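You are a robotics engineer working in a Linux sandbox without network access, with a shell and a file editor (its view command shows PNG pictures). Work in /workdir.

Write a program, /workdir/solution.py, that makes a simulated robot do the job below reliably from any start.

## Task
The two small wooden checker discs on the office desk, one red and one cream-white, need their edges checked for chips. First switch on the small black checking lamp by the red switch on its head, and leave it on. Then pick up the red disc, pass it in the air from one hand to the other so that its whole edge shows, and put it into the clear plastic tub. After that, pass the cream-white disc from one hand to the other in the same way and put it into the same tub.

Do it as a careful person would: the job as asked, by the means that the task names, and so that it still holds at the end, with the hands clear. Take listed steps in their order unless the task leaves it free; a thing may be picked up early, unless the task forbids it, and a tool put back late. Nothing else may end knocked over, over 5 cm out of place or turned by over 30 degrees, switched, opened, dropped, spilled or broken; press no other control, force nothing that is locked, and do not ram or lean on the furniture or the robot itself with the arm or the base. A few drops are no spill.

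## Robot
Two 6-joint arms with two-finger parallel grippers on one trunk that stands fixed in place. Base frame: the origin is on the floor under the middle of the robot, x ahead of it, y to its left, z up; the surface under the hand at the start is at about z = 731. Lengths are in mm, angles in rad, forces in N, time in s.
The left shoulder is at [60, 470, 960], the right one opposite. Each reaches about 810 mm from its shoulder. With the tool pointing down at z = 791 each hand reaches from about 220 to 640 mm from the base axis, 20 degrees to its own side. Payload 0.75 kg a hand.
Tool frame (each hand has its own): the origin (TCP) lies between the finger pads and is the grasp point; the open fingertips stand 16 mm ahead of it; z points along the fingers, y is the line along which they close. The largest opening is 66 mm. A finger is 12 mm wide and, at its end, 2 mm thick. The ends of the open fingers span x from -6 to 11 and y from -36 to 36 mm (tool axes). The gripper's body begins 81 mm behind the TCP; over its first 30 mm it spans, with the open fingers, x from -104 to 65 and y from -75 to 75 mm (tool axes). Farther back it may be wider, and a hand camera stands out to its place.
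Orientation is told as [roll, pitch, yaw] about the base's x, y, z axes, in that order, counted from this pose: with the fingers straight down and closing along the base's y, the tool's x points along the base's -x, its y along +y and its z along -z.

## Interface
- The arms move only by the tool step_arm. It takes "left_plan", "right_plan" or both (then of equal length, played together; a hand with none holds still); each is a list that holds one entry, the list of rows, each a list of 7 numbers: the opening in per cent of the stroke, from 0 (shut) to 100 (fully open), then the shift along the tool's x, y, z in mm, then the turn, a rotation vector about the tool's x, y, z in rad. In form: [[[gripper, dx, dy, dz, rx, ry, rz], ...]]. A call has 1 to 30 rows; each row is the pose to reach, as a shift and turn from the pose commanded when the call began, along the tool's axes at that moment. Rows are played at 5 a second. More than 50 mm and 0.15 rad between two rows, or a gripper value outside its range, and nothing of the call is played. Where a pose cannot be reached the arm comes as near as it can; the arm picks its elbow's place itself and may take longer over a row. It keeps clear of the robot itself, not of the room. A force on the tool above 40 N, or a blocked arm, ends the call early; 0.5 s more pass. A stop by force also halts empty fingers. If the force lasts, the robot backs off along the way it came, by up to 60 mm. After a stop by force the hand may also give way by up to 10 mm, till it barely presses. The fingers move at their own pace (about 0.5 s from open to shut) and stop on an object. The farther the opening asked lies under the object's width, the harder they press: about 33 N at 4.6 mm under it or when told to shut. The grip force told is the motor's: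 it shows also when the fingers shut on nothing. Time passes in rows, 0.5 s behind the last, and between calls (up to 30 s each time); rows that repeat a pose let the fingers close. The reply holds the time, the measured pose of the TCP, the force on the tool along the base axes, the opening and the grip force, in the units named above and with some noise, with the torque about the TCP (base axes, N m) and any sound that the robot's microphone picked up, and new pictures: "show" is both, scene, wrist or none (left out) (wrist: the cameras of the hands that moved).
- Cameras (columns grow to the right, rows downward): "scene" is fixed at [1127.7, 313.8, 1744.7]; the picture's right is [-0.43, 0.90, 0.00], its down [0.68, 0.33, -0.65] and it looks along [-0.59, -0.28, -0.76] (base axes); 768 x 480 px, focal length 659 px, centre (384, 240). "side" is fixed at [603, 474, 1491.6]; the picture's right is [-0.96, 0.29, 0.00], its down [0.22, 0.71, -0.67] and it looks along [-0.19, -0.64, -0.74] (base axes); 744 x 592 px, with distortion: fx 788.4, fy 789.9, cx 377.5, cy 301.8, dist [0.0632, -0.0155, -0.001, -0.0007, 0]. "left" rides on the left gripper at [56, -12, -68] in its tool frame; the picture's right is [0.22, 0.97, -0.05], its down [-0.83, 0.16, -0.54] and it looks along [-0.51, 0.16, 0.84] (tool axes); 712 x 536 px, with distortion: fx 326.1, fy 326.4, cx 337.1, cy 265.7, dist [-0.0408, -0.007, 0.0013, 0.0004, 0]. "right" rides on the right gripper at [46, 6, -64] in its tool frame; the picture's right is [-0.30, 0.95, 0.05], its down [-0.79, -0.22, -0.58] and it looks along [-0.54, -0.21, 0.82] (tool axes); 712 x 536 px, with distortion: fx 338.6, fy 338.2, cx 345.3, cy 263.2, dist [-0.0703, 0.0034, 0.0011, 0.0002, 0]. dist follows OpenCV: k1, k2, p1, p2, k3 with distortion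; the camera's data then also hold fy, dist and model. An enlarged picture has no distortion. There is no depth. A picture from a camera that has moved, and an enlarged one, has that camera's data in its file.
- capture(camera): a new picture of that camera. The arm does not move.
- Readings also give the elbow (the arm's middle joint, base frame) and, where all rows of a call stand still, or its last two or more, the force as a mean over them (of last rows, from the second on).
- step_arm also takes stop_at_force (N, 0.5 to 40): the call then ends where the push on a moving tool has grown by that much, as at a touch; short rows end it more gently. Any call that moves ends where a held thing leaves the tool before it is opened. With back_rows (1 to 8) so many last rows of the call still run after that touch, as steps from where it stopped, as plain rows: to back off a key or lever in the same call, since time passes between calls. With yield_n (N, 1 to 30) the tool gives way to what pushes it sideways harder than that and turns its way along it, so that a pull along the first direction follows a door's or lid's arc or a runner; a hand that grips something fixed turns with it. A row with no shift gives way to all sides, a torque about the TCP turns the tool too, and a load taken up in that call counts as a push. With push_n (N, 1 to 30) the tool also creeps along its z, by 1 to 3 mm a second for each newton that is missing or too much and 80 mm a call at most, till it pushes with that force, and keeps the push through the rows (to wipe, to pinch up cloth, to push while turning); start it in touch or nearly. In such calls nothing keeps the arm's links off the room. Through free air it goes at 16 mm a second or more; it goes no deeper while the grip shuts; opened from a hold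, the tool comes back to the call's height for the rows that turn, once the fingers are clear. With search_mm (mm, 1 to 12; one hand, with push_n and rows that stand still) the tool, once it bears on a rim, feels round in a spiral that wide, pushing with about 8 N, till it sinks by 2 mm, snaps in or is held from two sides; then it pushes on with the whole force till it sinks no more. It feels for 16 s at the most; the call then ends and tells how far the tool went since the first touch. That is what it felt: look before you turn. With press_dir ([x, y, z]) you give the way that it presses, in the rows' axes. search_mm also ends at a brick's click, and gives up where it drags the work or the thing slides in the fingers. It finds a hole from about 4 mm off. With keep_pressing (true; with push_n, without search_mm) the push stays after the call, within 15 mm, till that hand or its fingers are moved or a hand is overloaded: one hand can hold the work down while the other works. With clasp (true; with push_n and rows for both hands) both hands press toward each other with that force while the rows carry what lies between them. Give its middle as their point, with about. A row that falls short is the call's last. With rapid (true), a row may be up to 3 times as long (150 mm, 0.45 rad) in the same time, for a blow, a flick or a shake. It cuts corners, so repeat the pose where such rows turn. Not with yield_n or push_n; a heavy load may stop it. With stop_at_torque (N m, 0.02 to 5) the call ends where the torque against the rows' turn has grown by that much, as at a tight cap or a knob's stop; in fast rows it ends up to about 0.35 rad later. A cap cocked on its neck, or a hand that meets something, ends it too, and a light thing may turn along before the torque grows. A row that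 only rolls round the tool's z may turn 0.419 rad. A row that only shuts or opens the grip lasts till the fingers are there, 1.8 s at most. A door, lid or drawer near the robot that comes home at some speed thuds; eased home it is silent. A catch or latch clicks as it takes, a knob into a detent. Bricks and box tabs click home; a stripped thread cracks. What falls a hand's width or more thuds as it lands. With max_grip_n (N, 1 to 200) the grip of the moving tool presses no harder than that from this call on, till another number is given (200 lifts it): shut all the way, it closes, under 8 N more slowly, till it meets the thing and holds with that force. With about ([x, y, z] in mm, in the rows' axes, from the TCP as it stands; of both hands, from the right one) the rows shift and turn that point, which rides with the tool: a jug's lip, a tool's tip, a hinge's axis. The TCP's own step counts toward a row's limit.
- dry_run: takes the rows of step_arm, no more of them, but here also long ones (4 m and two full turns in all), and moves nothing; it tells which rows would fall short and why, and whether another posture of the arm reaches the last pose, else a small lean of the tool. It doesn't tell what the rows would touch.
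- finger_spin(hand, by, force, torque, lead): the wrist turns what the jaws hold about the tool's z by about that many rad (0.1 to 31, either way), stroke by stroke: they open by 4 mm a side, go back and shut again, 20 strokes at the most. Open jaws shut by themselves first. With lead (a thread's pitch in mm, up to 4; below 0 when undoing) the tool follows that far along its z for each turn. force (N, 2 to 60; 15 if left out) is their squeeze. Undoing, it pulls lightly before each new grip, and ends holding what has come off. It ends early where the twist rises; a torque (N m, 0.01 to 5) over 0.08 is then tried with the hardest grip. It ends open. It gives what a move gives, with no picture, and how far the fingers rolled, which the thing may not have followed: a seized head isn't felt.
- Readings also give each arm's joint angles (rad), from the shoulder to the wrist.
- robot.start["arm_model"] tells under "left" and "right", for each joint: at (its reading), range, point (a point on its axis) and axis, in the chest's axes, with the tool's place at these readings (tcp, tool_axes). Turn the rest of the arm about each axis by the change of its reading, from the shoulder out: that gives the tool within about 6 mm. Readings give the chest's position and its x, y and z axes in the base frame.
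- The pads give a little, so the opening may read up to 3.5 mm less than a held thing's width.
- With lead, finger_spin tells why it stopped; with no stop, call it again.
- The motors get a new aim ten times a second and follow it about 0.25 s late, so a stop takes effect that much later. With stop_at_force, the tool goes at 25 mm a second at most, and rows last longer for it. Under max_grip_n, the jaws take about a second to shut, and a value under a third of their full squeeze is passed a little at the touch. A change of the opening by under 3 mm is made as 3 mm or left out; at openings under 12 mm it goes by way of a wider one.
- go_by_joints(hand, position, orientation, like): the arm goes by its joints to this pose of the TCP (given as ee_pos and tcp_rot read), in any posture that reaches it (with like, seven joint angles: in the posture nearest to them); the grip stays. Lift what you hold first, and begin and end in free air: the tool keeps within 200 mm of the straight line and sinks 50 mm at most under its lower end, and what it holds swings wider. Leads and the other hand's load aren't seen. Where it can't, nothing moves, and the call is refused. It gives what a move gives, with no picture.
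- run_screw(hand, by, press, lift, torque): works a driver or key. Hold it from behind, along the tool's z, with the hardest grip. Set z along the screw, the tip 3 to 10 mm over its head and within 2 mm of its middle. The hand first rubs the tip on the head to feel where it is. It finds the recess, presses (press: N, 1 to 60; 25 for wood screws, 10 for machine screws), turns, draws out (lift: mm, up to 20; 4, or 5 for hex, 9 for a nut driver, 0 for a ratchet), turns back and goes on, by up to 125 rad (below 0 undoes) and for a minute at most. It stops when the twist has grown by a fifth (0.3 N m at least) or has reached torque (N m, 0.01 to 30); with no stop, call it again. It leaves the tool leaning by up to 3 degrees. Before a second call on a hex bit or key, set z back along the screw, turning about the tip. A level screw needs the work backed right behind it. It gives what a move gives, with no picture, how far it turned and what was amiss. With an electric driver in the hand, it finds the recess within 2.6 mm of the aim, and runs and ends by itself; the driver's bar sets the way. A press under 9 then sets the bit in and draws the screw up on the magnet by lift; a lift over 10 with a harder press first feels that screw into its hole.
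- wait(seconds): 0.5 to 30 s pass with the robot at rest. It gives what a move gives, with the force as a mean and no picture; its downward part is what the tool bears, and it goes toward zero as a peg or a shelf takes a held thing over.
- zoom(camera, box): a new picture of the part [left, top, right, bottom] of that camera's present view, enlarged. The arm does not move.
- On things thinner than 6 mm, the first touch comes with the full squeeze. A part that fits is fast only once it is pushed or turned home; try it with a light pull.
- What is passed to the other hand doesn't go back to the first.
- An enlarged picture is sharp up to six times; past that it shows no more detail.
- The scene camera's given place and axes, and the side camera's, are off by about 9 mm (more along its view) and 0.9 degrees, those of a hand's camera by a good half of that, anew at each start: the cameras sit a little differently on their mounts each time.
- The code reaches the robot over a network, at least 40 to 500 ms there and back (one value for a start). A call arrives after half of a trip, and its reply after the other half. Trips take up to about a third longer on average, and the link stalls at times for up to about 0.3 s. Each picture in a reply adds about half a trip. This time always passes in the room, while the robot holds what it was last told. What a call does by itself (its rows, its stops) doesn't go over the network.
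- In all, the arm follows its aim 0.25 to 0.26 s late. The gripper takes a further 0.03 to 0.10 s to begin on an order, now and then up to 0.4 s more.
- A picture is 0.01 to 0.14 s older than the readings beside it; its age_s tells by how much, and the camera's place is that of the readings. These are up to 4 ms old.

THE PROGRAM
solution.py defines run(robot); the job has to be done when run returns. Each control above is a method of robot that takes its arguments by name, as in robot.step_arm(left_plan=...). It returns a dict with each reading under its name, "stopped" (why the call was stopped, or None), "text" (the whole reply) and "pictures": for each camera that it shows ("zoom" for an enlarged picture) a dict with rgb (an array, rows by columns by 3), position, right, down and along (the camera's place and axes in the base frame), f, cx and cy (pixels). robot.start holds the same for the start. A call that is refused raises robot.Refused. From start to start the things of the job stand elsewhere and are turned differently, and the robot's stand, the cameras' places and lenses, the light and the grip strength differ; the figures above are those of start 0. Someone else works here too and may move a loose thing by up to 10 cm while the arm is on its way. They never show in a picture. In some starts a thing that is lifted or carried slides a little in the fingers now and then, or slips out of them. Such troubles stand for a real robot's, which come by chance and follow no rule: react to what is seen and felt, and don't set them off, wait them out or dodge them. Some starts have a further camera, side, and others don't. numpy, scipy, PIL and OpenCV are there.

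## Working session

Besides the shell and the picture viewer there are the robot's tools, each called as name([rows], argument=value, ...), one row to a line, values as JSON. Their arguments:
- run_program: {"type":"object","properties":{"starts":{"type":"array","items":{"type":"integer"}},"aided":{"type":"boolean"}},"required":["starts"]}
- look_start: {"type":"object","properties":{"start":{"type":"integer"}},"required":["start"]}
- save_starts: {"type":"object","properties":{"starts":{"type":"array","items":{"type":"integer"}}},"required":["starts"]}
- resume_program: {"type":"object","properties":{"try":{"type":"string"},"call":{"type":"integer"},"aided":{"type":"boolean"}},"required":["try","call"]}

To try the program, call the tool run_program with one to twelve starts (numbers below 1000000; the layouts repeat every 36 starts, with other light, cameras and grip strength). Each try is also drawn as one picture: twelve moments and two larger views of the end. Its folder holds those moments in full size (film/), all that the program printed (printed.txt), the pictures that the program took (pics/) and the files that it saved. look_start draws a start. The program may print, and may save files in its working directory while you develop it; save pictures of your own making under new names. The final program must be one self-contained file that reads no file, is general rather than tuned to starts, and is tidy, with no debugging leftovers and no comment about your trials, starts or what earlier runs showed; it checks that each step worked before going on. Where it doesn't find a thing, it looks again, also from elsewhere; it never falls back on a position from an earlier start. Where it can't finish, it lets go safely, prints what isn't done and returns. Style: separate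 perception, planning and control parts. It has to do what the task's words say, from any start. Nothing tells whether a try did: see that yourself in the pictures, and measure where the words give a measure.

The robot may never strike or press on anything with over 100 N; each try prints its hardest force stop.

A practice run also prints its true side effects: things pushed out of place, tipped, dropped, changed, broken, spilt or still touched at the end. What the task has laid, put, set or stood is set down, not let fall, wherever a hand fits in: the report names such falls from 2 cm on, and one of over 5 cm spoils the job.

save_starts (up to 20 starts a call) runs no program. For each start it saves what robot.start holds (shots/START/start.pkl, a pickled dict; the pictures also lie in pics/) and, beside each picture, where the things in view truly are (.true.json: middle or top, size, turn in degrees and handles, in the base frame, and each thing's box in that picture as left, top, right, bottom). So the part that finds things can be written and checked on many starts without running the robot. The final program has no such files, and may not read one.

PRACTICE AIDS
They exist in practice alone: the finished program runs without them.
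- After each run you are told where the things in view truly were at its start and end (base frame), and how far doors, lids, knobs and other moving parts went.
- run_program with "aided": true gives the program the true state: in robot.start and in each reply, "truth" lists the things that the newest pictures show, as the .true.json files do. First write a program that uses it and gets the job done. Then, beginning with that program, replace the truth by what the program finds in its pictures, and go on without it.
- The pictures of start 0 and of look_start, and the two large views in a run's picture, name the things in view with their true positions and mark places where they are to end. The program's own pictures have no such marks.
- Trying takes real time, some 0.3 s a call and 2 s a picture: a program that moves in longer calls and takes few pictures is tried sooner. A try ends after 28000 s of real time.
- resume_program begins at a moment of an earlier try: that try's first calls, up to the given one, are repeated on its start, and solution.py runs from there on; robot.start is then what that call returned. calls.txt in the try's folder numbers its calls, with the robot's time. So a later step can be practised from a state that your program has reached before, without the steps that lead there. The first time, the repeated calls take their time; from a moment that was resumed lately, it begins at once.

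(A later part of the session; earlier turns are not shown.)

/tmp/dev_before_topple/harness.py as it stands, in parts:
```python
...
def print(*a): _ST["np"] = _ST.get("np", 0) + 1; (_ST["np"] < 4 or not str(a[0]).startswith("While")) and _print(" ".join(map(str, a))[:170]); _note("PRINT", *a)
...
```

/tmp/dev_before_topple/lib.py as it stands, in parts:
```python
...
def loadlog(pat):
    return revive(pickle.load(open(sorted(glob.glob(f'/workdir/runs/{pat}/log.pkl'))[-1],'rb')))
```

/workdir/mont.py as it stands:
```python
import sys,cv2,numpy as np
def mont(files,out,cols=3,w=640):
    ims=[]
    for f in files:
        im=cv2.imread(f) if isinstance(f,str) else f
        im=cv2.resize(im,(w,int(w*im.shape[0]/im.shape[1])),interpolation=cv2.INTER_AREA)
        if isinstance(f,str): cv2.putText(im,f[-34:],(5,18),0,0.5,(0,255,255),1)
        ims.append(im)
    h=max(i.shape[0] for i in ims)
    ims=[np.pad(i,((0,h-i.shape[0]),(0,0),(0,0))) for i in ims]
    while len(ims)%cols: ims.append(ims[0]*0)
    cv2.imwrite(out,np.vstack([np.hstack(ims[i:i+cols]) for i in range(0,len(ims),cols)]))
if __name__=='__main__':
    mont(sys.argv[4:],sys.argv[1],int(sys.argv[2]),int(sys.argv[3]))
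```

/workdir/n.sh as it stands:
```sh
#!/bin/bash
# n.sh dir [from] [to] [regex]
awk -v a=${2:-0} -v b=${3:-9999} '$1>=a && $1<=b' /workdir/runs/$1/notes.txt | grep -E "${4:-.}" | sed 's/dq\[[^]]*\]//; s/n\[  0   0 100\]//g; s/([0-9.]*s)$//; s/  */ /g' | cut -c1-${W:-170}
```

View /tmp/s1.png

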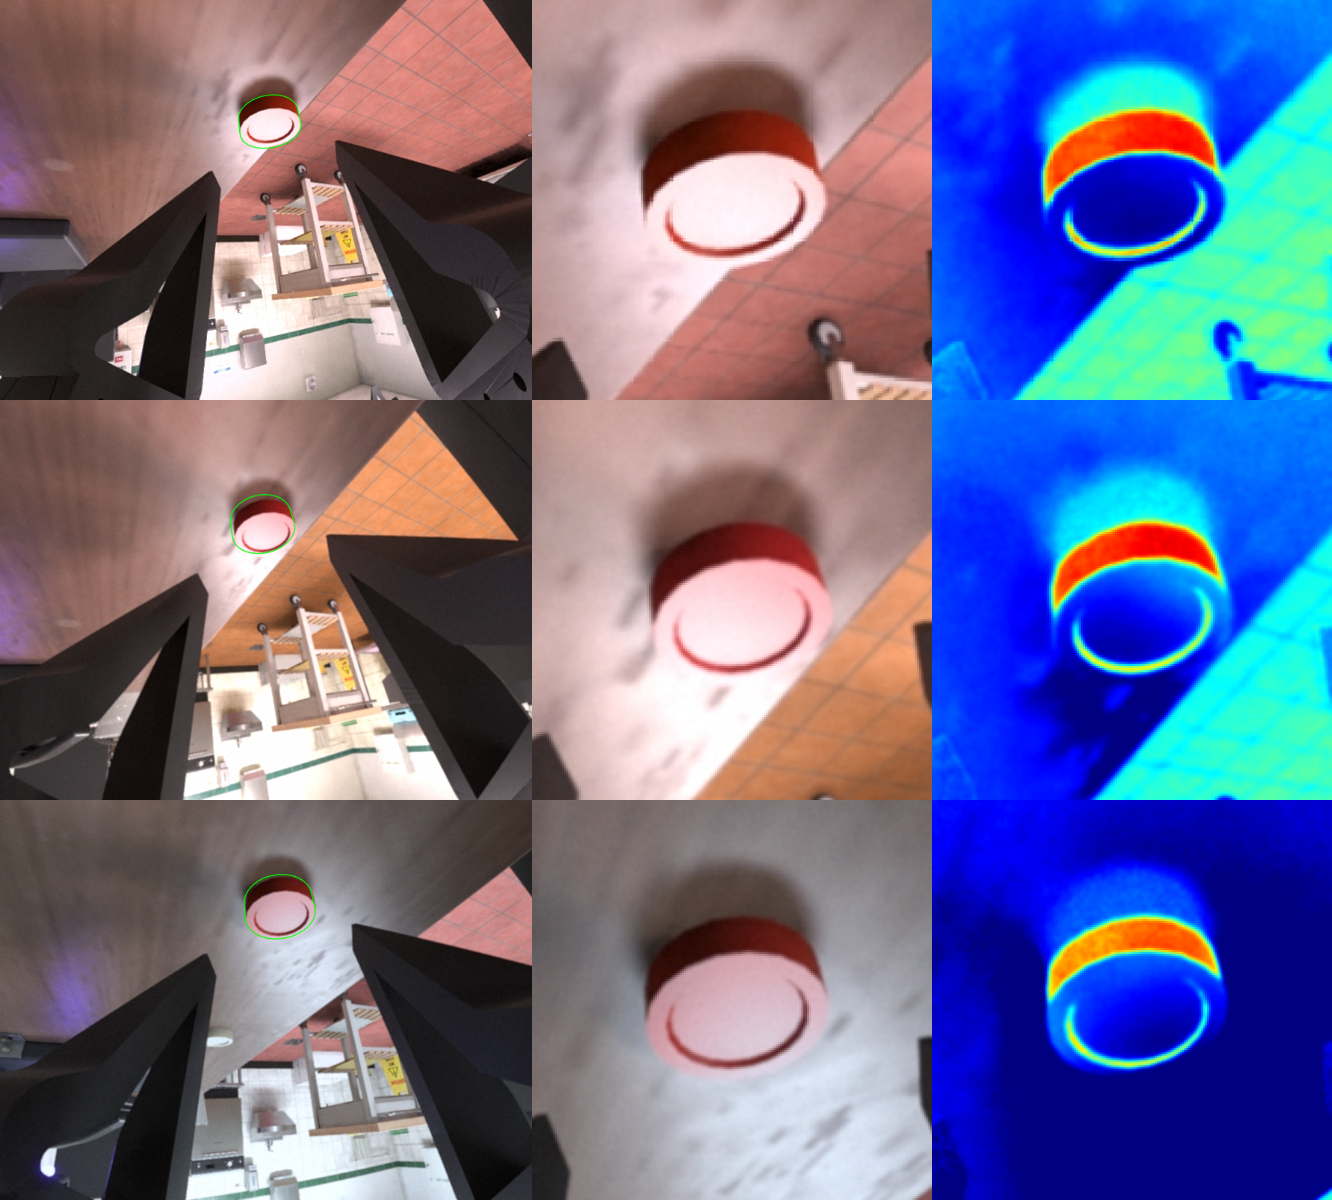

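run_program(starts=[39628,43230,46831,50433,54035,57605,61215,64816,68417,72014,75618,79209])

```text
start 39628: the program ran to its end; ended at 289 s after 126 calls; force stops 0; side effects: none; picture: runs/030_start39628/film.png
truly, at the start (base frame, mm): bill lamp switch middle [609.0, 101.0, 876.0], turned to -25.0 degrees (shut -25.0, open 25.0); checker middle [552.0, -267.0, 734.0], turned 68.0 degrees; clear deli tub middle [519.0, 352.0, 762.0], turned 172.0 degrees; checker middle [501.0, -39.0, 734.0], turned -131.0 degrees
truly, at the end (base frame, mm): bill lamp switch middle [609.0, 101.0, 888.0], turned to 25.0 degrees (shut -25.0, open 25.0); checker middle [512.0, 348.0, 749.0], turned 133.0 degrees; clear deli tub middle [519.0, 352.0, 762.0], turned 172.0 degrees; checker middle [536.0, 359.0, 749.0], turned 43.0 degrees
truly, parts that move: bill lamp switch turns from -25 (shut) to 25 (open) degrees: -25 at the start, -25 to 25 on the way, 25 at the end; top office desk drawer slides from 0 (shut) to 525 (open) mm: 0 at the start, 0 to 0 on the way, 0 at the end; desk phone nine key slides from 0 (shut) to 2 (open) mm: -0 at the start, -0 to -0 on the way, -0 at the end; desk phone zero key slides from 0 (shut) to 2 (open) mm: -0 at the start, -0 to -0 on the way, -0 at the end; third left spares cabinet drawer slides from 0 (shut) to 125 (open) mm: 0 at the start, 0 to 0 on the way, 0 at the end; second left spares cabinet drawer slides from 0 (shut) to 125 (open) mm: 0 at the start, 0 to 0 on the way, 0 at the end; bottom left spares cabinet drawer slides from 0 (shut) to 125 (open) mm: 0 at the start, 0 to 0 on the way, 0 at the end; top left spares cabinet drawer slides from 0 (shut) to 125 (open) mm: 0 at the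 start, 0 to 0 on the way, 0 at the end
The lamp is on and both discs are in the tub.
calls 126 clock 289.2

start 43230: the program ran to its end; ended at 281 s after 114 calls; force stops 0; side effects: none; picture: runs/030_start43230/film.png
truly, at the start (base frame, mm): bill lamp switch middle [625.0, 30.0, 868.0], turned to -25.0 degrees (shut -25.0, open 25.0); checker middle [363.0, -79.0, 727.0], turned 161.0 degrees; clear deli tub middle [610.0, 232.0, 755.0], turned -9.0 degrees; checker middle [446.0, -90.0, 727.0], turned 47.0 degrees; top office desk drawer middle [465.0, -244.0, 591.0], slid to 0.0 (shut 0.0, open 525.0)
truly, at the end (base frame, mm): bill lamp switch middle [625.0, 30.0, 880.0], turned to 25.0 degrees (shut -25.0, open 25.0); checker middle [606.0, 231.0, 743.0], turned -180.0 degrees; clear deli tub middle [610.0, 232.0, 755.0], turned -9.0 degrees; checker middle [639.0, 241.0, 743.0], turned 112.0 degrees; spare knob middle [689.0, -454.0, 965.0], turned -145.0 degrees; top right spares cabinet drawer middle [680.0, -542.0, 970.0], slid to 0.0 (shut 0.0, open 125.0)
truly, parts that move: bill lamp switch turns from -25 (shut) to 25 (open) degrees: -25 at the start, -25 to 25 on the way, 25 at the end; top office desk drawer slides from 0 (shut) to 525 (open) mm: 0 at the start, 0 to 0 on the way, 0 at the end; top second spares cabinet drawer slides from 0 (shut) to 125 (open) mm: 0 at the start, 0 to 0 on the way, 0 at the end; top third spares cabinet drawer slides from 0 (shut) to 125 (open) mm: 0 at the start, 0 to 0 on the way, 0 at the end; second second spares cabinet drawer slides from 0 (shut) to 125 (open) mm: 0 at the start, 0 to 0 on the way, 0 at the end; second third spares cabinet drawer slides from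 0 (shut) to 125 (open) mm: 0 at the start, 0 to 0 on the way, 0 at the end; top left spares cabinet drawer slides from 0 (shut) to 125 (open) mm: 0 at the start, 0 to 0 on the way, 0 at the end; top right spares cabinet drawer slides from 0 (shut) to 125 (open) mm: 0 at the start, 0 to 0 on the way, 0 at the end
The lamp is on and both discs are in the tub.
calls 114 clock 280.5

start 46831: the program ran to its end; ended at 335 s after 148 calls; force stops 3, the hardest at 40 N; side effects: none; picture: runs/030_start46831/film.png
truly, at the start (base frame, mm): bill lamp switch middle [597.0, -29.0, 873.0], turned to -25.0 degrees (shut -25.0, open 25.0); checker middle [416.0, -87.0, 732.0], turned 140.0 degrees; clear deli tub middle [602.0, 218.0, 762.0], turned -30.0 degrees; checker middle [474.0, -214.0, 732.0], turned 79.0 degrees; top office desk drawer middle [428.0, -298.0, 596.0], slid to 0.0 (shut 0.0, open 525.0)
truly, at the end (base frame, mm): bill lamp switch middle [597.0, -29.0, 885.0], turned to 25.0 degrees (shut -25.0, open 25.0); checker middle [602.0, 215.0, 748.0], turned -173.0 degrees; clear deli tub middle [602.0, 218.0, 762.0], turned -30.0 degrees; checker middle [632.0, 222.0, 749.0], turned 125.0 degrees; spare knob middle [681.0, -491.0, 970.0], turned -139.0 degrees; top right spares cabinet drawer middle [635.0, -603.0, 975.0], slid to 0.0 (shut 0.0, open 125.0); rubber foot middle [619.0, -590.0, 893.0], turned -99.0 degrees
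truly, parts that move: bill lamp switch turns from -25 (shut) to 25 (open) degrees: -25 at the start, -25 to 25 on the way, 25 at the end; top office desk drawer slides from 0 (shut) to 525 (open) mm: 0 at the start, 0 to 0 on the way, 0 at the end; second left spares cabinet drawer slides from 0 (shut) to 125 (open) mm: 0 at the start, 0 to 0 on the way, 0 at the end; second third spares cabinet drawer slides from 0 (shut) to 125 (open) mm: 0 at the start, 0 to 0 on the way, 0 at the end; third second spares cabinet drawer slides from 0 (shut) to 125 (open) mm: 0 at the start, 0 to 0 on the way, 0 at the end; third left spares cabinet drawer slides from 0 (shut) to 125 (open) mm: 0 at the start, 0 to 0 on the way, 0 at the end; third third spares cabinet drawer slides from 0 (shut) to 125 (open) mm: 0 at the start, 0 to 0 on the way, 0 at the end; second right spares cabinet drawer slides from 0 (shut) to 125 (open) mm: 0 at the start, 0 to 0 on the way, 0 at the end
The lamp is on and both discs are in the tub.
calls 148 clock 335.3

start 50433: the program ran to its end; ended at 287 s after 118 calls; force stops 0; side effects: none; picture: runs/030_start50433/film.png
truly, at the start (base frame, mm): bill lamp switch middle [599.0, -85.0, 875.0], turned to -25.0 degrees (shut -25.0, open 25.0); checker middle [319.0, -143.0, 733.0], turned -161.0 degrees; clear deli tub middle [742.0, 239.0, 762.0], turned 171.0 degrees; checker middle [537.0, -180.0, 733.0], turned -161.0 degrees; top right spares cabinet drawer middle [547.0, -658.0, 977.0], slid to 0.0 (shut 0.0, open 125.0); fire extinguisher middle [274.0, -916.0, 1308.0], turned -139.0 degrees; second right spares cabinet drawer middle [547.0, -658.0, 904.0], slid to 0.0 (shut 0.0, open 125.0); third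 right spares cabinet drawer middle [547.0, -658.0, 831.0], slid to 0.0 (shut 0.0, open 125.0); top third spares cabinet drawer middle [620.0, -594.0, 977.0], slid to 0.0 (shut 0.0, open 125.0); second third spares cabinet drawer middle [620.0, -594.0, 904.0], slid to 0.0 (shut 0.0, open 125.0); bottom right spares cabinet drawer middle [547.0, -658.0, 758.0], slid to 0.0 (shut 0.0, open 125.0); third third spares cabinet drawer middle [620.0, -594.0, 831.0], slid to 0.0 (shut 0.0, open 125.0); top second spares cabinet drawer middle [693.0, -530.0, 977.0], slid to 0.0 (shut 0.0, open 125.0)
truly, at the end (base frame, mm): bill lamp switch middle [599.0, -85.0, 887.0], turned to 25.0 degrees (shut -25.0, open 25.0); checker middle [750.0, 257.0, 737.0], turned -84.0 degrees; clear deli tub middle [738.0, 238.0, 762.0], turned 171.0 degrees; checker middle [731.0, 217.0, 737.0], turned -15.0 degrees; top right spares cabinet drawer middle [547.0, -658.0, 977.0], slid to 0.0 (shut 0.0, open 125.0); rubber foot middle [533.0, -643.0, 894.0], turned -108.0 degrees; top third spares cabinet drawer middle [620.0, -594.0, 977.0], slid to 0.0 (shut 0.0, open 125.0); second right spares cabinet drawer middle [547.0, -658.0, 904.0], slid to 0.0 (shut 0.0, open 125.0); second third spares cabinet drawer middle [620.0, -594.0, 904.0], slid to 0.0 (shut 0.0, open 125.0); rubber foot middle [562.0, -675.0, 894.0], turned 10.0 degrees; third right spares cabinet drawer middle [547.0, -658.0, 831.0], slid to 0.0 (shut 0.0, open 125.0)
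truly, parts that move: bill lamp switch turns from -25 (shut) to 25 (open) degrees: -25 at the start, -25 to 25 on the way, 25 at the end; top right spares cabinet drawer slides from 0 (shut) to 125 (open) mm: 0 at the start, 0 to 0 on the way, 0 at the end; second right spares cabinet drawer slides from 0 (shut) to 125 (open) mm: 0 at the start, 0 to 0 on the way, 0 at the end; third right spares cabinet drawer slides from 0 (shut) to 125 (open) mm: 0 at the start, 0 to 0 on the way, 0 at the end; top third spares cabinet drawer slides from 0 (shut) to 125 (open) mm: 0 at the start, 0 to 0 on the way, 0 at the end; second third spares cabinet drawer slides from 0 (shut) to 125 (open) mm: 0 at the start, 0 to 0 on the way, 0 at the end; bottom right spares cabinet drawer slides from 0 (shut) to 125 (open) mm: 0 at the start, 0 to 0 on the way, 0 at the end; third third spares cabinet drawer slides from 0 (shut) to 125 (open) mm: 0 at the start, 0 to 0 on the way, 0 at the end
The lamp is on and both discs are in the tub.
calls 118 clock 287.2

start 54035: the program ran to its end; ended at 283 s after 121 calls; force stops 0; side effects: none; picture: runs/030_start54035/film.png
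truly, at the start (base frame, mm): bill lamp switch middle [585.0, -126.0, 881.0], turned to -25.0 degrees (shut -25.0, open 25.0); checker middle [322.0, -200.0, 739.0], turned 110.0 degrees; clear deli tub middle [626.0, 98.0, 768.0], turned -137.0 degrees; checker middle [529.0, -203.0, 739.0], turned 22.0 degrees
truly, at the end (base frame, mm): bill lamp switch middle [585.0, -126.0, 893.0], turned to 25.0 degrees (shut -25.0, open 25.0); checker middle [648.0, 88.0, 755.0], turned 146.0 degrees; clear deli tub middle [626.0, 98.0, 768.0], turned -137.0 degrees; checker middle [613.0, 92.0, 756.0], turned 132.0 degrees; spare knob middle [590.0, -591.0, 977.0], turned -153.0 degrees; top right spares cabinet drawer middle [532.0, -698.0, 982.0], slid to 0.0 (shut 0.0, open 125.0); top third spares cabinet drawer middle [605.0, -635.0, 982.0], slid to 0.0 (shut 0.0, open 125.0); spare knob middle [607.0, -637.0, 977.0], turned -106.0 degrees; second right spares cabinet drawer middle [532.0, -698.0, 909.0], slid to 0.0 (shut 0.0, open 125.0); second third spares cabinet drawer middle [605.0, -635.0, 909.0], slid to 0.0 (shut 0.0, open 125.0)
truly, parts that move: bill lamp switch turns from -25 (shut) to 25 (open) degrees: -25 at the start, -25 to 25 on the way, 25 at the end; top office desk drawer slides from 0 (shut) to 525 (open) mm: 0 at the start, 0 to 0 on the way, 0 at the end; top second spares cabinet drawer slides from 0 (shut) to 125 (open) mm: 0 at the start, 0 to 0 on the way, 0 at the end; top left spares cabinet drawer slides from 0 (shut) to 125 (open) mm: 0 at the start, 0 to 0 on the way, 0 at the end; second second spares cabinet drawer slides from 0 (shut) to 125 (open) mm: 0 at the start, 0 to 0 on the way, 0 at the end; second left spares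 cabinet drawer slides from 0 (shut) to 125 (open) mm: 0 at the start, 0 to 0 on the way, 0 at the end; top third spares cabinet drawer slides from 0 (shut) to 125 (open) mm: 0 at the start, 0 to 0 on the way, 0 at the end; second third spares cabinet drawer slides from 0 (shut) to 125 (open) mm: 0 at the start, 0 to 0 on the way, 0 at the end
The lamp is on and both discs are in the tub.
calls 121 clock 282.9

start 57605: the program ran to its end; ended at 411 s after 159 calls; force stops 9, the hardest at 40 N; side effects: none; picture: runs/030_start57605/film.png
truly, at the start (base frame, mm): bill lamp switch middle [602.0, -99.0, 878.0], turned to -25.0 degrees (shut -25.0, open 25.0); checker middle [294.0, -341.0, 737.0], turned 25.0 degrees; clear deli tub middle [744.0, 235.0, 767.0], turned -65.0 degrees; checker middle [490.0, -145.0, 737.0], turned -83.0 degrees; fire extinguisher middle [327.0, -948.0, 1311.0], turned -136.0 degrees; top right spares cabinet drawer middle [584.0, -673.0, 980.0], slid to 0.0 (shut 0.0, open 125.0); second right spares cabinet drawer middle [584.0, -673.0, 907.0], slid to 0.0 (shut 0.0, open 125.0); third right spares cabinet drawer middle [584.0, -673.0, 834.0], slid to 0.0 (shut 0.0, open 125.0); top third spares cabinet drawer middle [653.0, -606.0, 980.0], slid to 0.0 (shut 0.0, open 125.0); second third spares cabinet drawer middle [653.0, -606.0, 907.0], slid to 0.0 (shut 0.0, open 125.0); bottom right spares cabinet drawer middle [584.0, -673.0, 761.0], slid to 0.0 (shut 0.0, open 125.0)
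truly, at the end (base frame, mm): bill lamp switch middle [602.0, -99.0, 890.0], turned to 25.0 degrees (shut -25.0, open 25.0); checker middle [740.0, 239.0, 752.0], turned -14.0 degrees; clear deli tub middle [744.0, 235.0, 767.0], turned -65.0 degrees; checker middle [737.0, 211.0, 741.0], turned -7.0 degrees; rubber foot middle [570.0, -659.0, 897.0], turned 75.0 degrees; top right spares cabinet drawer middle [584.0, -673.0, 980.0], slid to 0.0 (shut 0.0, open 125.0)
truly, parts that move: bill lamp switch turns from -25 (shut) to 25 (open) degrees: -25 at the start, -25 to 25 on the way, 25 at the end; top right spares cabinet drawer slides from 0 (shut) to 125 (open) mm: 0 at the start, 0 to 0 on the way, 0 at the end; second right spares cabinet drawer slides from 0 (shut) to 125 (open) mm: 0 at the start, 0 to 0 on the way, 0 at the end; third right spares cabinet drawer slides from 0 (shut) to 125 (open) mm: 0 at the start, 0 to 0 on the way, 0 at the end; top third spares cabinet drawer slides from 0 (shut) to 125 (open) mm: 0 at the start, 0 to 0 on the way, 0 at the end; second third spares cabinet drawer slides from 0 (shut) to 125 (open) mm: 0 at the start, 0 to 0 on the way, 0 at the end; bottom right spares cabinet drawer slides from 0 (shut) to 125 (open) mm: 0 at the start, 0 to 0 on the way, 0 at the end; top office desk drawer slides from 0 (shut) to 525 (open) mm: 0 at the start, 0 to 0 on the way, 0 at the end
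While passing the white disc over and into the tub: stopped in row 11 (left hand): the force on the tool passed its limit at 40 N (the readings are from after the stop); 
The lamp is on and both discs are in the tub.
calls 159 clock 411.0

start 61215: the program ran to its end; ended at 294 s after 119 calls; force stops 0; side effects: none; picture: runs/030_start61215/film.png
truly, at the start (base frame, mm): bill lamp switch middle [625.0, -92.0, 872.0], turned to -25.0 degrees (shut -25.0, open 25.0); checker middle [455.0, -237.0, 730.0], turned -42.0 degrees; clear deli tub middle [710.0, 204.0, 760.0], turned 150.0 degrees; checker middle [410.0, -107.0, 730.0], turned -162.0 degrees
truly, at the end (base frame, mm): bill lamp switch middle [625.0, -92.0, 884.0], turned to 25.0 degrees (shut -25.0, open 25.0); checker middle [731.0, 192.0, 747.0], turned -28.0 degrees; clear deli tub middle [710.0, 204.0, 760.0], turned 150.0 degrees; checker middle [690.0, 216.0, 747.0], turned -25.0 degrees; spare knob middle [638.0, -562.0, 969.0], turned 173.0 degrees; top right spares cabinet drawer middle [586.0, -666.0, 974.0], slid to 0.0 (shut 0.0, open 125.0); rubber foot middle [572.0, -651.0, 892.0], turned -107.0 degrees; top third spares cabinet drawer middle [657.0, -600.0, 974.0], slid to 0.0 (shut 0.0, open 125.0)
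truly, parts that move: bill lamp switch turns from -25 (shut) to 25 (open) degrees: -25 at the start, -25 to 25 on the way, 25 at the end; top office desk drawer slides from 0 (shut) to 525 (open) mm: 0 at the start, 0 to 0 on the way, 0 at the end; top second spares cabinet drawer slides from 0 (shut) to 125 (open) mm: 0 at the start, 0 to 0 on the way, 0 at the end; second second spares cabinet drawer slides from 0 (shut) to 125 (open) mm: 0 at the start, 0 to 0 on the way, 0 at the end; top left spares cabinet drawer slides from 0 (shut) to 125 (open) mm: 0 at the start, 0 to 0 on the way, 0 at the end; top third spares cabinet drawer slides from 0 (shut) to 125 (open) mm: 0 at the start, 0 to 0 on the way, 0 at the end; second left spares cabinet drawer slides from 0 (shut) to 125 (open) mm: 0 at the start, 0 to 0 on the way, 0 at the end; second third spares cabinet drawer slides from 0 (shut) to 125 (open) mm: 0 at the start, 0 to 0 on the way, 0 at the end
The lamp is on and both discs are in the tub.
calls 119 clock 293.6

start 64816: the program ran to its end; ended at 292 s after 123 calls; force stops 0; side effects: none; picture: runs/030_start64816/film.png
truly, at the start (base frame, mm): bill lamp switch middle [601.0, -78.0, 875.0], turned to -25.0 degrees (shut -25.0, open 25.0); checker middle [386.0, -306.0, 734.0], turned -131.0 degrees; clear deli tub middle [721.0, 231.0, 763.0], turned 145.0 degrees; checker middle [482.0, -110.0, 734.0], turned -142.0 degrees
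truly, at the end (base frame, mm): bill lamp switch middle [601.0, -78.0, 887.0], turned to 25.0 degrees (shut -25.0, open 25.0); checker middle [704.0, 241.0, 749.0], turned -7.0 degrees; clear deli tub middle [724.0, 229.0, 763.0], turned 145.0 degrees; checker middle [731.0, 223.0, 738.0], turned -171.0 degrees; spare knob middle [579.0, -565.0, 972.0], turned -168.0 degrees; top right spares cabinet drawer middle [550.0, -651.0, 977.0], slid to 0.0 (shut 0.0, open 125.0); rubber foot middle [536.0, -636.0, 895.0], turned -108.0 degrees; top third spares cabinet drawer middle [623.0, -587.0, 977.0], slid to 0.0 (shut 0.0, open 125.0); second right spares cabinet drawer middle [550.0, -651.0, 904.0], slid to 0.0 (shut 0.0, open 125.0); spare knob middle [624.0, -590.0, 972.0], turned -106.0 degrees; second third spares cabinet drawer middle [623.0, -587.0, 904.0], slid to 0.0 (shut 0.0, open 125.0); rubber foot middle [565.0, -668.0, 895.0], turned -170.0 degrees; third right spares cabinet drawer middle [550.0, -651.0, 831.0], slid to 0.0 (shut 0.0, open 125.0)
truly, parts that move: bill lamp switch turns from -25 (shut) to 25 (open) degrees: -25 at the start, -25 to 25 on the way, 25 at the end; top office desk drawer slides from 0 (shut) to 525 (open) mm: 0 at the start, 0 to 0 on the way, 0 at the end; second second spares cabinet drawer slides from 0 (shut) to 125 (open) mm: 0 at the start, 0 to 0 on the way, 0 at the end; top second spares cabinet drawer slides from 0 (shut) to 125 (open) mm: 0 at the start, 0 to 0 on the way, 0 at the end; second third spares cabinet drawer slides from 0 (shut) to 125 (open) mm: 0 at the start, 0 to 0 on the way, 0 at the end; top third spares cabinet drawer slides from 0 (shut) to 125 (open) mm: 0 at the start, 0 to 0 on the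 way, 0 at the end; top left spares cabinet drawer slides from 0 (shut) to 125 (open) mm: 0 at the start, 0 to 0 on the way, 0 at the end; second left spares cabinet drawer slides from 0 (shut) to 125 (open) mm: 0 at the start, 0 to 0 on the way, 0 at the end
The lamp is on and both discs are in the tub.
calls 123 clock 292.1

start 68417: the program ran to its end; ended at 274 s after 120 calls; force stops 0; side effects: none; picture: runs/030_start68417/film.png
truly, at the start (base frame, mm): bill lamp switch middle [608.0, -64.0, 875.0], turned to -25.0 degrees (shut -25.0, open 25.0); checker middle [296.0, -287.0, 734.0], turned -33.0 degrees; clear deli tub middle [693.0, 229.0, 762.0], turned -146.0 degrees; checker middle [349.0, -106.0, 734.0], turned 85.0 degrees
truly, at the end (base frame, mm): bill lamp switch middle [608.0, -64.0, 887.0], turned to 25.0 degrees (shut -25.0, open 25.0); checker middle [669.0, 229.0, 750.0], turned 169.0 degrees; clear deli tub middle [693.0, 228.0, 762.0], turned -147.0 degrees; checker middle [700.0, 214.0, 738.0], turned 59.0 degrees; spare knob middle [637.0, -526.0, 972.0], turned -174.0 degrees; top right spares cabinet drawer middle [580.0, -639.0, 977.0], slid to 0.0 (shut 0.0, open 125.0); rubber foot middle [566.0, -624.0, 895.0], turned -105.0 degrees; top third spares cabinet drawer middle [651.0, -572.0, 977.0], slid to 0.0 (shut 0.0, open 125.0); second right spares cabinet drawer middle [580.0, -639.0, 904.0], slid to 0.0 (shut 0.0, open 125.0); second third spares cabinet drawer middle [651.0, -572.0, 904.0], slid to 0.0 (shut 0.0, open 125.0)
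truly, parts that move: bill lamp switch turns from -25 (shut) to 25 (open) degrees: -25 at the start, -25 to 25 on the way, 25 at the end; top office desk drawer slides from 0 (shut) to 525 (open) mm: 0 at the start, 0 to 0 on the way, 0 at the end; top third spares cabinet drawer slides from 0 (shut) to 125 (open) mm: 0 at the start, 0 to 0 on the way, 0 at the end; top second spares cabinet drawer slides from 0 (shut) to 125 (open) mm: 0 at the start, 0 to 0 on the way, 0 at the end; second third spares cabinet drawer slides from 0 (shut) to 125 (open) mm: 0 at the start, 0 to 0 on the way, 0 at the end; second second spares cabinet drawer slides from 0 (shut) to 125 (open) mm: 0 at the start, 0 to 0 on the way, 0 at the end; top right spares cabinet drawer slides from 0 (shut) to 125 (open) mm: 0 at the start, 0 to 0 on the way, 0 at the end; second right spares cabinet drawer slides from 0 (shut) to 125 (open) mm: 0 at the start, 0 to 0 on the way, 0 at the end
The lamp is on and both discs are in the tub.
calls 120 clock 274.2

start 72014: the program ran to its end; ended at 364 s after 138 calls; force stops 0; side effects: none; picture: runs/030_start72014/film.png
truly, at the start (base frame, mm): bill lamp switch middle [489.0, 413.0, 873.0], turned to -25.0 degrees (shut -25.0, open 25.0); checker middle [512.0, 107.0, 732.0], turned 151.0 degrees; clear deli tub middle [339.0, 777.0, 761.0], turned 175.0 degrees; checker middle [407.0, 234.0, 732.0], turned 78.0 degrees
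truly, at the end (base frame, mm): bill lamp switch middle [489.0, 413.0, 885.0], turned to 25.0 degrees (shut -25.0, open 25.0); checker middle [343.0, 775.0, 749.0], turned -73.0 degrees; clear deli tub middle [339.0, 777.0, 761.0], turned 176.0 degrees; checker middle [361.0, 796.0, 748.0], turned 124.0 degrees
truly, parts that move: bill lamp switch turns from -25 (shut) to 25 (open) degrees: -25 at the start, -25 to 25 on the way, 25 at the end; top office desk drawer slides from 0 (shut) to 525 (open) mm: 0 at the start, 0 to 0 on the way, 0 at the end; top right spares cabinet drawer slides from 0 (shut) to 125 (open) mm: 0 at the start, 0 to 0 on the way, 0 at the end; second right spares cabinet drawer slides from 0 (shut) to 125 (open) mm: 0 at the start, 0 to 0 on the way, 0 at the end; top second spares cabinet drawer slides from 0 (shut) to 125 (open) mm: 0 at the start, 0 to 0 on the way, 0 at the end; top left spares cabinet drawer slides from 0 (shut) to 125 (open) mm: 0 at the start, 0 to 0 on the way, 0 at the end; second second spares cabinet drawer slides from 0 (shut) to 125 (open) mm: 0 at the start, 0 to 0 on the way, 0 at the end; second left spares cabinet drawer slides from 0 (shut) to 125 (open) mm: 0 at the start, 0 to 0 on the way, 0 at the end
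The lamp is on and both discs are in the tub.
calls 138 clock 363.8

start 75618: the program ran to its end; ended at 331 s after 121 calls; force stops 0; side effects: none; picture: runs/030_start75618/film.png
truly, at the start (base frame, mm): bill lamp switch middle [518.0, 299.0, 879.0], turned to -25.0 degrees (shut -25.0, open 25.0); checker middle [358.0, 4.0, 738.0], turned -170.0 degrees; clear deli tub middle [398.0, 606.0, 767.0], turned -111.0 degrees; checker middle [558.0, 109.0, 738.0], turned 38.0 degrees; desk phone zero key middle [574.0, 583.0, 772.0], slid to -0.0 (shut 0.0, open 2.0); desk phone nine key middle [601.0, 575.0, 777.0], slid to -0.0 (shut 0.0, open 2.0)
truly, at the end (base frame, mm): bill lamp switch middle [518.0, 299.0, 891.0], turned to 25.0 degrees (shut -25.0, open 25.0); checker middle [408.0, 613.0, 754.0], turned 46.0 degrees; clear deli tub middle [398.0, 606.0, 767.0], turned -111.0 degrees; checker middle [378.0, 618.0, 754.0], turned 161.0 degrees
truly, parts that move: bill lamp switch turns from -25 (shut) to 25 (open) degrees: -25 at the start, -25 to 25 on the way, 25 at the end; desk phone zero key slides from 0 (shut) to 2 (open) mm: -0 at the start, -0 to -0 on the way, -0 at the end; desk phone nine key slides from 0 (shut) to 2 (open) mm: -0 at the start, -0 to -0 on the way, -0 at the end; top office desk drawer slides from 0 (shut) to 525 (open) mm: 0 at the start, 0 to 0 on the way, 0 at the end; top right spares cabinet drawer slides from 0 (shut) to 125 (open) mm: 0 at the start, 0 to 0 on the way, 0 at the end; second right spares cabinet drawer slides from 0 (shut) to 125 (open) mm: 0 at the start, 0 to 0 on the way, 0 at the end; top third spares cabinet drawer slides from 0 (shut) to 125 (open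) mm: 0 at the start, 0 to 0 on the way, 0 at the end; second third spares cabinet drawer slides from 0 (shut) to 125 (open) mm: 0 at the start, 0 to 0 on the way, 0 at the end
The lamp is on and both discs are in the tub.
calls 121 clock 331.0

start 79209: the program ran to its end; ended at 317 s after 120 calls; force stops 0; side effects: none; picture: runs/030_start79209/film.png
truly, at the start (base frame, mm): bill lamp switch middle [594.0, -33.0, 875.0], turned to -25.0 degrees (shut -25.0, open 25.0); checker middle [413.0, -276.0, 734.0], turned -75.0 degrees; clear deli tub middle [671.0, 269.0, 763.0], turned 101.0 degrees; checker middle [446.0, -104.0, 734.0], turned 97.0 degrees
truly, at the end (base frame, mm): bill lamp switch middle [594.0, -33.0, 887.0], turned to 25.0 degrees (shut -25.0, open 25.0); checker middle [688.0, 264.0, 749.0], turned -100.0 degrees; clear deli tub middle [671.0, 269.0, 763.0], turned 101.0 degrees; checker middle [697.0, 254.0, 749.0], turned -105.0 degrees; spare knob middle [641.0, -531.0, 972.0], turned -178.0 degrees; top right spares cabinet drawer middle [618.0, -608.0, 977.0], slid to 0.0 (shut 0.0, open 125.0); rubber foot middle [603.0, -595.0, 895.0], turned -100.0 degrees; second right spares cabinet drawer middle [618.0, -608.0, 904.0], slid to 0.0 (shut 0.0, open 125.0); top third spares cabinet drawer middle [682.0, -535.0, 977.0], slid to 0.0 (shut 0.0, open 125.0); spare knob middle [684.0, -537.0, 972.0], turned -99.0 degrees
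truly, parts that move: bill lamp switch turns from -25 (shut) to 25 (open) degrees: -25 at the start, -25 to 25 on the way, 25 at the end; top office desk drawer slides from 0 (shut) to 525 (open) mm: 0 at the start, 0 to 0 on the way, 0 at the end; top second spares cabinet drawer slides from 0 (shut) to 125 (open) mm: 0 at the start, 0 to 0 on the way, 0 at the end; second second spares cabinet drawer slides from 0 (shut) to 125 (open) mm: 0 at the start, 0 to 0 on the way, 0 at the end; top left spares cabinet drawer slides from 0 (shut) to 125 (open) mm: 0 at the start, 0 to 0 on the way, 0 at the end; third second spares cabinet drawer slides from 0 (shut) to 125 (open) mm: 0 at the start, 0 to 0 on the way, 0 at the end; second left spares cabinet drawer slides from 0 (shut) to 125 (open) mm: 0 at the start, 0 to 0 on the way, 0 at the end; third third spares cabinet drawer slides from 0 (shut) to 125 (open) mm: 0 at the start, 0 to 0 on the way, 0 at the end
The lamp is on and both discs are in the tub.
calls 120 clock 316.9
```

```bash
cd /workdir && python3 dev/scan.py '030*'; echo; W=130 ./n.sh 030_start57605 76 160 'stopped|follow left|plan_release|PRINT|recover|set_opening left|put_in' | sed 's/: the force on.*//' | head -80; echo; W=130 ./n.sh 030_start46831 76 150 'stopped|follow left|plan_release|PRINT|recover|set_opening left|put_in' | sed 's/: the force on.*//' | head -40
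```

```text
030_start39628 lamp@32 moved 11; lamp@34 moved 10; lamp@45 moved 5; slide@79 3.1; slide@101 2.6
030_start43230 lamp@30 moved 9; lamp@32 moved 8; lamp@43 moved 6; slide@70 3.6; slide@105 4.7
030_start46831 lamp@32 moved 9; lamp@34 moved 10; lamp@47 moved 6; slide@103 4.5
030_start50433 tub@83 moved 5; slide@98 3.8
030_start54035 lamp@33 moved 10; lamp@35 moved 10; slide@110 11.9
030_start61215 lamp@31 moved 6; lamp@33 moved 6; slide@108 2.5
030_start64816 lamp@33 moved 5; lamp@35 moved 6; slide@76 2.7
030_start68417 lamp@30 moved 10; lamp@34 moved 10; lamp@46 moved 6
030_start72014 shove; red@51 moved 60; shove; white@90 moved 90; shove; white@101 moved 91
030_start75618 lamp@30 moved 10; lamp@32 moved 11; lamp@43 moved 6; held@67 low 0.77; slide@72 3.2; shove; white@88 moved 89
030_start79209 lamp@32 moved 9; lamp@34 moved 10; lamp@48 moved 6; held@70 low 0.75

 76 199.1 follow left miss 9.7 d[1.7 0.5 9.5] tip[752.7 239.2 106.1] F[-13 5 -6]
 77 200.4 !! stopped in row 3 (left hand)
 79 203.4 !! stopped in row 5 (left hand)
 81 207.7 !! stopped in row 10 (left hand)
 83 212.9 !! stopped in row 15 (left hand)
 85 218.0 follow left miss 1.5 d[-0.5 1. 1. ] tip[757. 238.1 340.2] F[ 1 1 -8]
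 87 226.5 follow left miss 13.2 d[ -2.5 0.4 -12.9] tip[715.5 265.6 192.1] F[17 -5 5]
 88 230.7 follow left miss 0.8 d[-0.2 0.8 -0.1] tip[717.6 265.6 254.1] F[-2 2 -9]
 89 234.8 follow left miss 3.3 d[-1.2 -0.3 -3. ] tip[693.6 282.2 202. ] F[ 8 -3 4]
 90 239.0 follow left miss 1.6 d[0.1 0.1 1.6] tip[695.3 281.9 266.3] F[16 -4 -1]
 91 243.9 follow left miss 1.5 d[-0.4 -0.7 -1.2] tip[659.7 307.9 203.8] F[ 3 -2 4]
 92 248.1 follow left miss 1.2 d[-0.3 1.2 0.1] tip[661.2 308.7 263.7] F[ 7 -2 -5]
 93 253.5 follow left miss 1.9 d[-1.4 0.2 -1.2] tip[612.3 343.5 203.8] F[-2 -2 2]
 94 255.8 follow left miss 2.3 d[-0.7 1.6 1.5] tip[616.8 344.3 219.7] F[-1 1 -8]
 95 258.4 follow left miss 1.6 d[-1.1 -0.9 -0.5] tip[612.7 342.3 195.4] F[-5 1 2]
 97 261.7 follow left miss 1.4 d[ 0.6 -0. 1.2] tip[586.8 273.3 201.7] F[20 -7 0]
 99 266.7 follow left miss 1.5 d[-0.3 -0.9 -1.2] tip[280.2 362.5 294.8] F[ 8 -5 8]
108 294.5 follow left miss 1.4 d[-0.8 1.1 0.2] tip[431.8 -92.6 126.6] F[-11 13 6]
111 299.9 follow left miss 1.6 d[ 0.8 1.3 -0.6] tip[ 443.3 -128.2 96.5] F[-10 14 10]
114 305.2 follow left miss 1.4 d[0.7 1.1 0.5] tip[ 450.2 -150.7 82.2] F[-14 16 8]
120 313.5 set_opening left 0.0 -> 8.2
124 320.7 > put_in_tub left
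125 327.0 #71 plan_release q[18 69 30 4 46 -2] 
127 341.1 follow left miss 1.5 d[-0.9 1.2 -0.1] tip[747. 238.4 94.7] F[-4 1 3]
129 344.1 follow left miss 1.3 d[-0.8 -0.9 0.4] tip[749.3 234.7 95.1] F[-15 4 2]
130 346.7 !! stopped in row 9 (left hand)
132 349.7 follow left miss 3.2 d[0.7 0.1 3.1] tip[750.6 236.1 81.6] F[26 -8 -6]
133 352.1 !! stopped in row 9 (left hand)
135 355.5 follow left miss 4.7 d[ 1.4 -0.2 4.4] tip[753.2 234.4 84.8] F[ 32 -10 -5]
136 358.5 !! stopped in row 9 (left hand)
138 362.5 follow left miss 4.2 d[ 0.7 -0.4 4.1] tip[754.3 234.1 83.2] F[ 30 -10 -6]
139 364.8 !! stopped in row 8 (left hand)
141 368.5 follow left miss 8.9 d[ 2. -0.7 8.6] tip[753.9 234.1 86.9] F[ 32 -11 -5]
142 371.5 !! stopped in row 11 (left hand)
144 375.0 follow left miss 7.6 d[ 0. -1.8 7.4] tip[750.1 233.8 102.2] F[-9 1 -7]
144 375.0 PRINT While passing the white disc over and into the tub: stopped in row 11 (left hand)
144 375.0 > recover
146 378.9 set_opening left 0.0 -> 8.2
146 378.9 > put_in_tub left
146 378.9 #75 plan_release q[18 69 30 2 44 3] 
147 385.5 follow left miss 1.3 d[-0.8 -0.6 0.9] tip[751.3 234. 94.9] F[-33 11 0]
149 388.4 follow left miss 9.1 d[-2.1 2.3 -8.5] tip[749.5 236.5 85.6] F[24 -8 -2]
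151 391.2 follow left miss 9.9 d[ 1.1 -0.9 9.8] tip[752.8 233.2 104. ] F[-1 1 -6]
152 394.4 follow left miss 1.8 d[-0.8 -0.6 1.4] tip[740.9 236.8 47.1] F[ 7 -2 5]
153 396.5 set_opening left 17.0 -> 17.2
154 399.5 follow left miss 2.8 d[0.1 0.1 2.8] tip[751.8 234.3 96.9] F[-6 2 -8]
155 402.8 follow left miss 1.8 d[-1.6 0.7 0.5] tip[612.8 342.6 196.4] F[4 0 5]
157 406.1 follow left miss 1.2 d[-0.8 0.7 0.6] tip[585.8 272.6 201. ] F[14 -5 -1]
159 411.0 follow left miss 1.3 d[-0.3 -0.7 -1.1] tip[280.3 362.7 294.9] F[ 9 -6 6]
159 411.0 PRINT The lamp is on and both discs are in the tub.

 76 182.3 follow left miss 1.0 d[-0.9 0.2 -0.2] tip[633.7 220.4 99.8] F[-3 2 -8]
 77 185.3 follow left miss 1.5 d[0. 0.6 1.4] tip[576.4 282.8 162.2] F[-32 10 -5]
 79 187.6 !! stopped in row 3 (left hand)
 81 190.2 follow left miss 2.4 d[ 0.3 -0.2 2.4] tip[577.3 275.7 191.4] F[ -5 1 -10]
 82 192.3 follow left miss 2.7 d[-1.1 0.3 -2.4] tip[552.4 237.8 163.4] F[-17 10 -2]
 83 193.8 follow left miss 3.1 d[ 0.1 -0.3 3. ] tip[556.3 235.7 178. ] F[ 25 -14 -1]
 84 195.5 follow left miss 3.2 d[-0.8 -0. 3. ] tip[547.1 226.2 169.7] F[ 5 -2 6]
 86 200.6 follow left miss 1.2 d[-0.7 0.4 -0.8] tip[279.8 363.8 304.1] F[10 -7 7]
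 98 229.3 follow left miss 1.5 d[-0.6 -0.1 1.3] tip[461.9 -63.6 127.4] F[-12 12 8]
101 235.4 follow left miss 1.1 d[-0.2 0.7 0.7] tip[ 475.4 -104.2 96.8] F[-16 17 6]
104 240.2 follow left miss 0.8 d[-0.5 0.5 0.2] tip[ 480.3 -122.9 82.6] F[-15 16 9]
106 242.9 set_opening left 0.0 -> 8.4
110 249.3 > put_in_tub left
111 255.2 #71 plan_release q[ 27 56 57 -11 50 -40] 
113 272.8 follow left miss 2.2 d[-1.1 1.1 1.6] tip[624.2 230.5 103.3] F[-18 8 3]
115 275.5 follow left miss 2.0 d[-1.4 -0.1 1.5] tip[631.7 222.6 103.8] F[-27 14 -1]
116 279.0 follow left miss 5.6 d[-4. 2.2 -3.3] tip[628.5 224.1 29.2] F[-22 10 4]
117 280.8 set_opening left 17.0 -> 17.4
118 284.3 follow left miss 2.4 d[ 0.8 -1. 2. ] tip[633.9 221.7 104.3] F[12 -6 -8]
119 287.2 follow left miss 1.3 d[0.6 0.3 0.9] tip[576.7 282.2 161.7] F[-36 10 -4]
121 289.5 !! stopped in row 4 (left hand)
123 292.1 follow left miss 4.5 d[ 1.3 -0.2 4.3] tip[576. 270.5 189.9] F[ 36 -14 4]
124 294.7 follow left miss 14.3 d[ -1.4 1.6 -14.1] tip[552.1 238.8 151.6] F[10 -6 7]
125 296.4 follow left miss 12.1 d[ -1.6 -0.2 -12. ] tip[555.2 236.2 165.6] F[16 -9 -3]
126 298.1 follow left miss 5.7 d[-1.3 0.3 -5.5] tip[546.4 226.3 161.3] F[ 26 -15 5]
128 300.4 follow left miss 1.7 d[1. 0.4 1.3] tip[548.6 226.4 168.1] F[ 29 -17 1]
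130 302.8 !! stopped in row 2 (left hand)
132 305.6 follow left miss 2.8 d[-0.7 0.2 2.7] tip[551.3 224.8 217.5] F[ 19 -11 1]
133 307.1 follow left miss 1.8 d[-0.5 0.6 1.7] tip[548.1 227. 206.7] F[-26 16 -7]
134 308.9 follow left miss 3.7 d[ 0.3 -0.1 3.6] tip[550.6 225.6 248.3] F[ 32 -18 8]
135 310.9 follow left miss 1.9 d[ 0.1 -0.3 1.8] tip[536.5 232.3 211.4] F[ 5 -5 7]
136 312.8 follow left miss 1.2 d[-0.3 -0.4 1.1] tip[538.3 230.7 249.6] F[ 4 -1 -6]
137 314.7 follow left miss 2.5 d[ 0.8 -0.8 2.1] tip[525.1 238.1 216.2] F[ 4 -4 6]
138 316.5 follow left miss 1.5 d[-0.6 -0.2 1.4] tip[526.3 236.8 256.3] F[12 -6 -2]
139 318.4 follow left miss 1.1 d[-0.6 -0.7 -0.7] tip[511.5 244.4 217.9] F[-6 3 1]
140 320.3 follow left miss 1.3 d[-0.9 0.5 0.9] tip[512.4 243.8 257.3] F[ 5 -2 -6]
141 322.2 follow left miss 0.7 d[ 0.1 -0.2 0.6] tip[499.9 251.1 223.8] F[ 5 -3 8]
142 324.1 follow left miss 2.2 d[ 1. -0.4 2. ] tip[502.6 249.7 261.1] F[14 -8 0]
143 325.9 follow left miss 1.8 d[-0.2 0.9 1.5] tip[487.4 258.4 229.2] F[0 0 5]
144 327.6 follow left miss 1.9 d[-1.7 0.7 0.4] tip[487.4 258.2 261.1] F[ 4 -3 -5]
```

```bash
cd /workdir && grep -E "^ *(6[89]|7[0-9]|8[0-9]|12[5-9]|1[3-5][0-9]) " runs/030_start57605/notes.txt | grep -E "follow left|stopped|plan_" | sed 's/: the force on.*//' | tr -s ' ' | cut -c1-170; cat > /tmp/s2.py <<'EOF'
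exec(open('dev/lib.py').read())
np.set_printoptions(precision=3)
for name,call,a,k,res,_ in loadlog('030_start57605'):
    if name in('plan_release','plan_peek'):print(name,call,np.array(res))
EOF
python3 /tmp/s2.py
```

```text
 69 172.1 #57 plan_release q[19 67 35 -1 39 7] (7.2s)
 69 172.1 #58 plan_peek [ 0.3 1.1 0.6 -0. 0.8 0.1] (0.0s)
 71 188.1 follow left miss 1.2 d[-0.6 0.9 -0.5] dq[-1. -3.2 7.1 0.4 -1.4 -1.6] tip[749.2 239.6 96.1] F[-32 10 2]
 73 190.9 follow left miss 0.7 d[-0.3 0.6 0.2] dq[ -0.5 4. -11.1 -0.2 12.6 -0.1] tip[750.7 239.3 96.8] F[-34 11 1]
 74 194.0 follow left miss 5.7 d[-2.1 2. -4.8] dq[-0.4 2.2 6.7 -6.3 3.8 5.1] tip[743.1 242.3 42.5] F[-29 10 4]
 76 199.1 follow left miss 9.7 d[1.7 0.5 9.5] dq[ -0.4 -4.6 -19.6 -3.6 17.6 5.1] tip[752.7 239.2 106.1] F[-13 5 -6]
 77 200.4 !! stopped in row 3 (left hand)
 79 203.4 !! stopped in row 5 (left hand)
 81 207.7 !! stopped in row 10 (left hand)
 83 212.9 !! stopped in row 15 (left hand)
 85 218.0 follow left miss 1.5 d[-0.5 1. 1. ] dq[-1.2 -1.3 -2.3 1. 6. -1.2] tip[757. 238.1 340.2] F[ 1 1 -8]
 87 226.5 follow left miss 13.2 d[ -2.5 0.4 -12.9] dq[-0.1 10.4 14.4 2.6 -2.7 -0.6] tip[715.5 265.6 192.1] F[17 -5 5]
 88 230.7 follow left miss 0.8 d[-0.2 0.8 -0.1] dq[-0.3 2.9 -7.1 -2.9 9.2 2.5] tip[717.6 265.6 254.1] F[-2 2 -9]
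 89 234.8 follow left miss 3.3 d[-1.2 -0.3 -3. ] dq[ 0.7 -0.1 8.4 0.9 -3.2 2.6] tip[693.6 282.2 202. ] F[ 8 -3 4]
125 327.0 #71 plan_release q[18 69 30 4 46 -2] (5.2s)
125 327.0 #72 plan_peek [ 0.3 1.2 0.4 0.1 0.9 -0. ] (0.0s)
127 341.1 follow left miss 1.5 d[-0.9 1.2 -0.1] dq[-1.3 -4.1 6.6 0.5 2.6 -2.8] tip[747. 238.4 94.7] F[-4 1 3]
129 344.1 follow left miss 1.3 d[-0.8 -0.9 0.4] dq[ 1. 3.6 -10.1 2.2 11. -1. ] tip[749.3 234.7 95.1] F[-15 4 2]
130 346.7 !! stopped in row 9 (left hand)
132 349.7 follow left miss 3.2 d[0.7 0.1 3.1] dq[ -1.3 0.6 -10.7 3.8 8.3 -3.7] tip[750.6 236.1 81.6] F[26 -8 -6]
133 352.1 !! stopped in row 9 (left hand)
135 355.5 follow left miss 4.7 d[ 1.4 -0.2 4.4] dq[ 0.1 -2.9 -5.8 -2. 1.3 2.3] tip[753.2 234.4 84.8] F[ 32 -10 -5]
136 358.5 !! stopped in row 9 (left hand)
138 362.5 follow left miss 4.2 d[ 0.7 -0.4 4.1] dq[ 0.3 -10. 9.9 -0.2 -8. 1.1] tip[754.3 234.1 83.2] F[ 30 -10 -6]
139 364.8 !! stopped in row 8 (left hand)
141 368.5 follow left miss 8.9 d[ 2. -0.7 8.6] dq[ -0.3 -5.2 -14. 1.5 8.7 -3.2] tip[753.9 234.1 86.9] F[ 32 -11 -5]
142 371.5 !! stopped in row 11 (left hand)
144 375.0 follow left miss 7.6 d[ 0. -1.8 7.4] dq[ 2.3 -13.4 5.3 0.6 0.9 -1.2] tip[750.1 233.8 102.2] F[-9 1 -7]
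144 375.0 PRINT While passing the white disc over and into the tub: stopped in row 11 (left hand)
146 378.9 #75 plan_release q[18 69 30 2 44 3] (4.8s)
146 378.9 #76 plan_peek [0.3 1.2 0.5 0. 0.8 0. ] (0.0s)
147 385.5 follow left miss 1.3 d[-0.8 -0.6 0.9] dq[ 1.2 -2.9 2. -0.3 3.1 -0.8] tip[751.3 234. 94.9] F[-33 11 0]
149 388.4 follow left miss 9.1 d[-2.1 2.3 -8.5] dq[-1.5 5. 12.1 -2.2 -1.9 0.4] tip[749.5 236.5 85.6] F[24 -8 -2]
151 391.2 follow left miss 9.9 d[ 1.1 -0.9 9.8] dq[ 1.3 -7.9 -13.3 -2.2 12.8 5.4] tip[752.8 233.2 104. ] F[-1 1 -6]
152 394.4 follow left miss 1.8 d[-0.8 -0.6 1.4] dq[-0.5 -6.3 7.3 7.7 0.1 -5.4] tip[740.9 236.8 47.1] F[ 7 -2 5]
154 399.5 follow left miss 2.8 d[0.1 0.1 2.8] dq[ 0.1 0.9 -11.5 -1.2 12. -3.4] tip[751.8 234.3 96.9] F[-6 2 -8]
155 402.8 follow left miss 1.8 d[-1.6 0.7 0.5] dq[-1.5 -7.3 11.3 2.2 -3.4 -5. ] tip[612.8 342.6 196.4] F[4 0 5]
157 406.1 follow left miss 1.2 d[-0.8 0.7 0.6] dq[-1.7 -5.7 8. 3. -3.9 -0.7] tip[585.8 272.6 201. ] F[14 -5 -1]
159 411.0 follow left miss 1.3 d[-0.3 -0.7 -1.1] dq[ 3.1 3.9 0.3 0.1 0.6 -2.7] tip[280.3 362.7 294.9] F[ 9 -6 6]
plan_release 69 [[ 0.324  1.116  0.565 -0.01   0.766  0.108]
 [ 0.324  1.169  0.614 -0.014  0.689  0.115]]
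plan_peek 69 [ 0.324  1.116  0.565 -0.01   0.766  0.108]
plan_release 125 [[ 0.31   1.169  0.449  0.071  0.866 -0.028]
 [ 0.31   1.21   0.517  0.071  0.799 -0.029]]
plan_peek 125 [ 0.31   1.169  0.449  0.071  0.866 -0.028]
plan_release 146 [[0.318 1.17  0.462 0.041 0.823 0.044]
 [0.318 1.208 0.528 0.041 0.769 0.045]]
plan_peek 146 [0.318 1.17  0.462 0.041 0.823 0.044]
```

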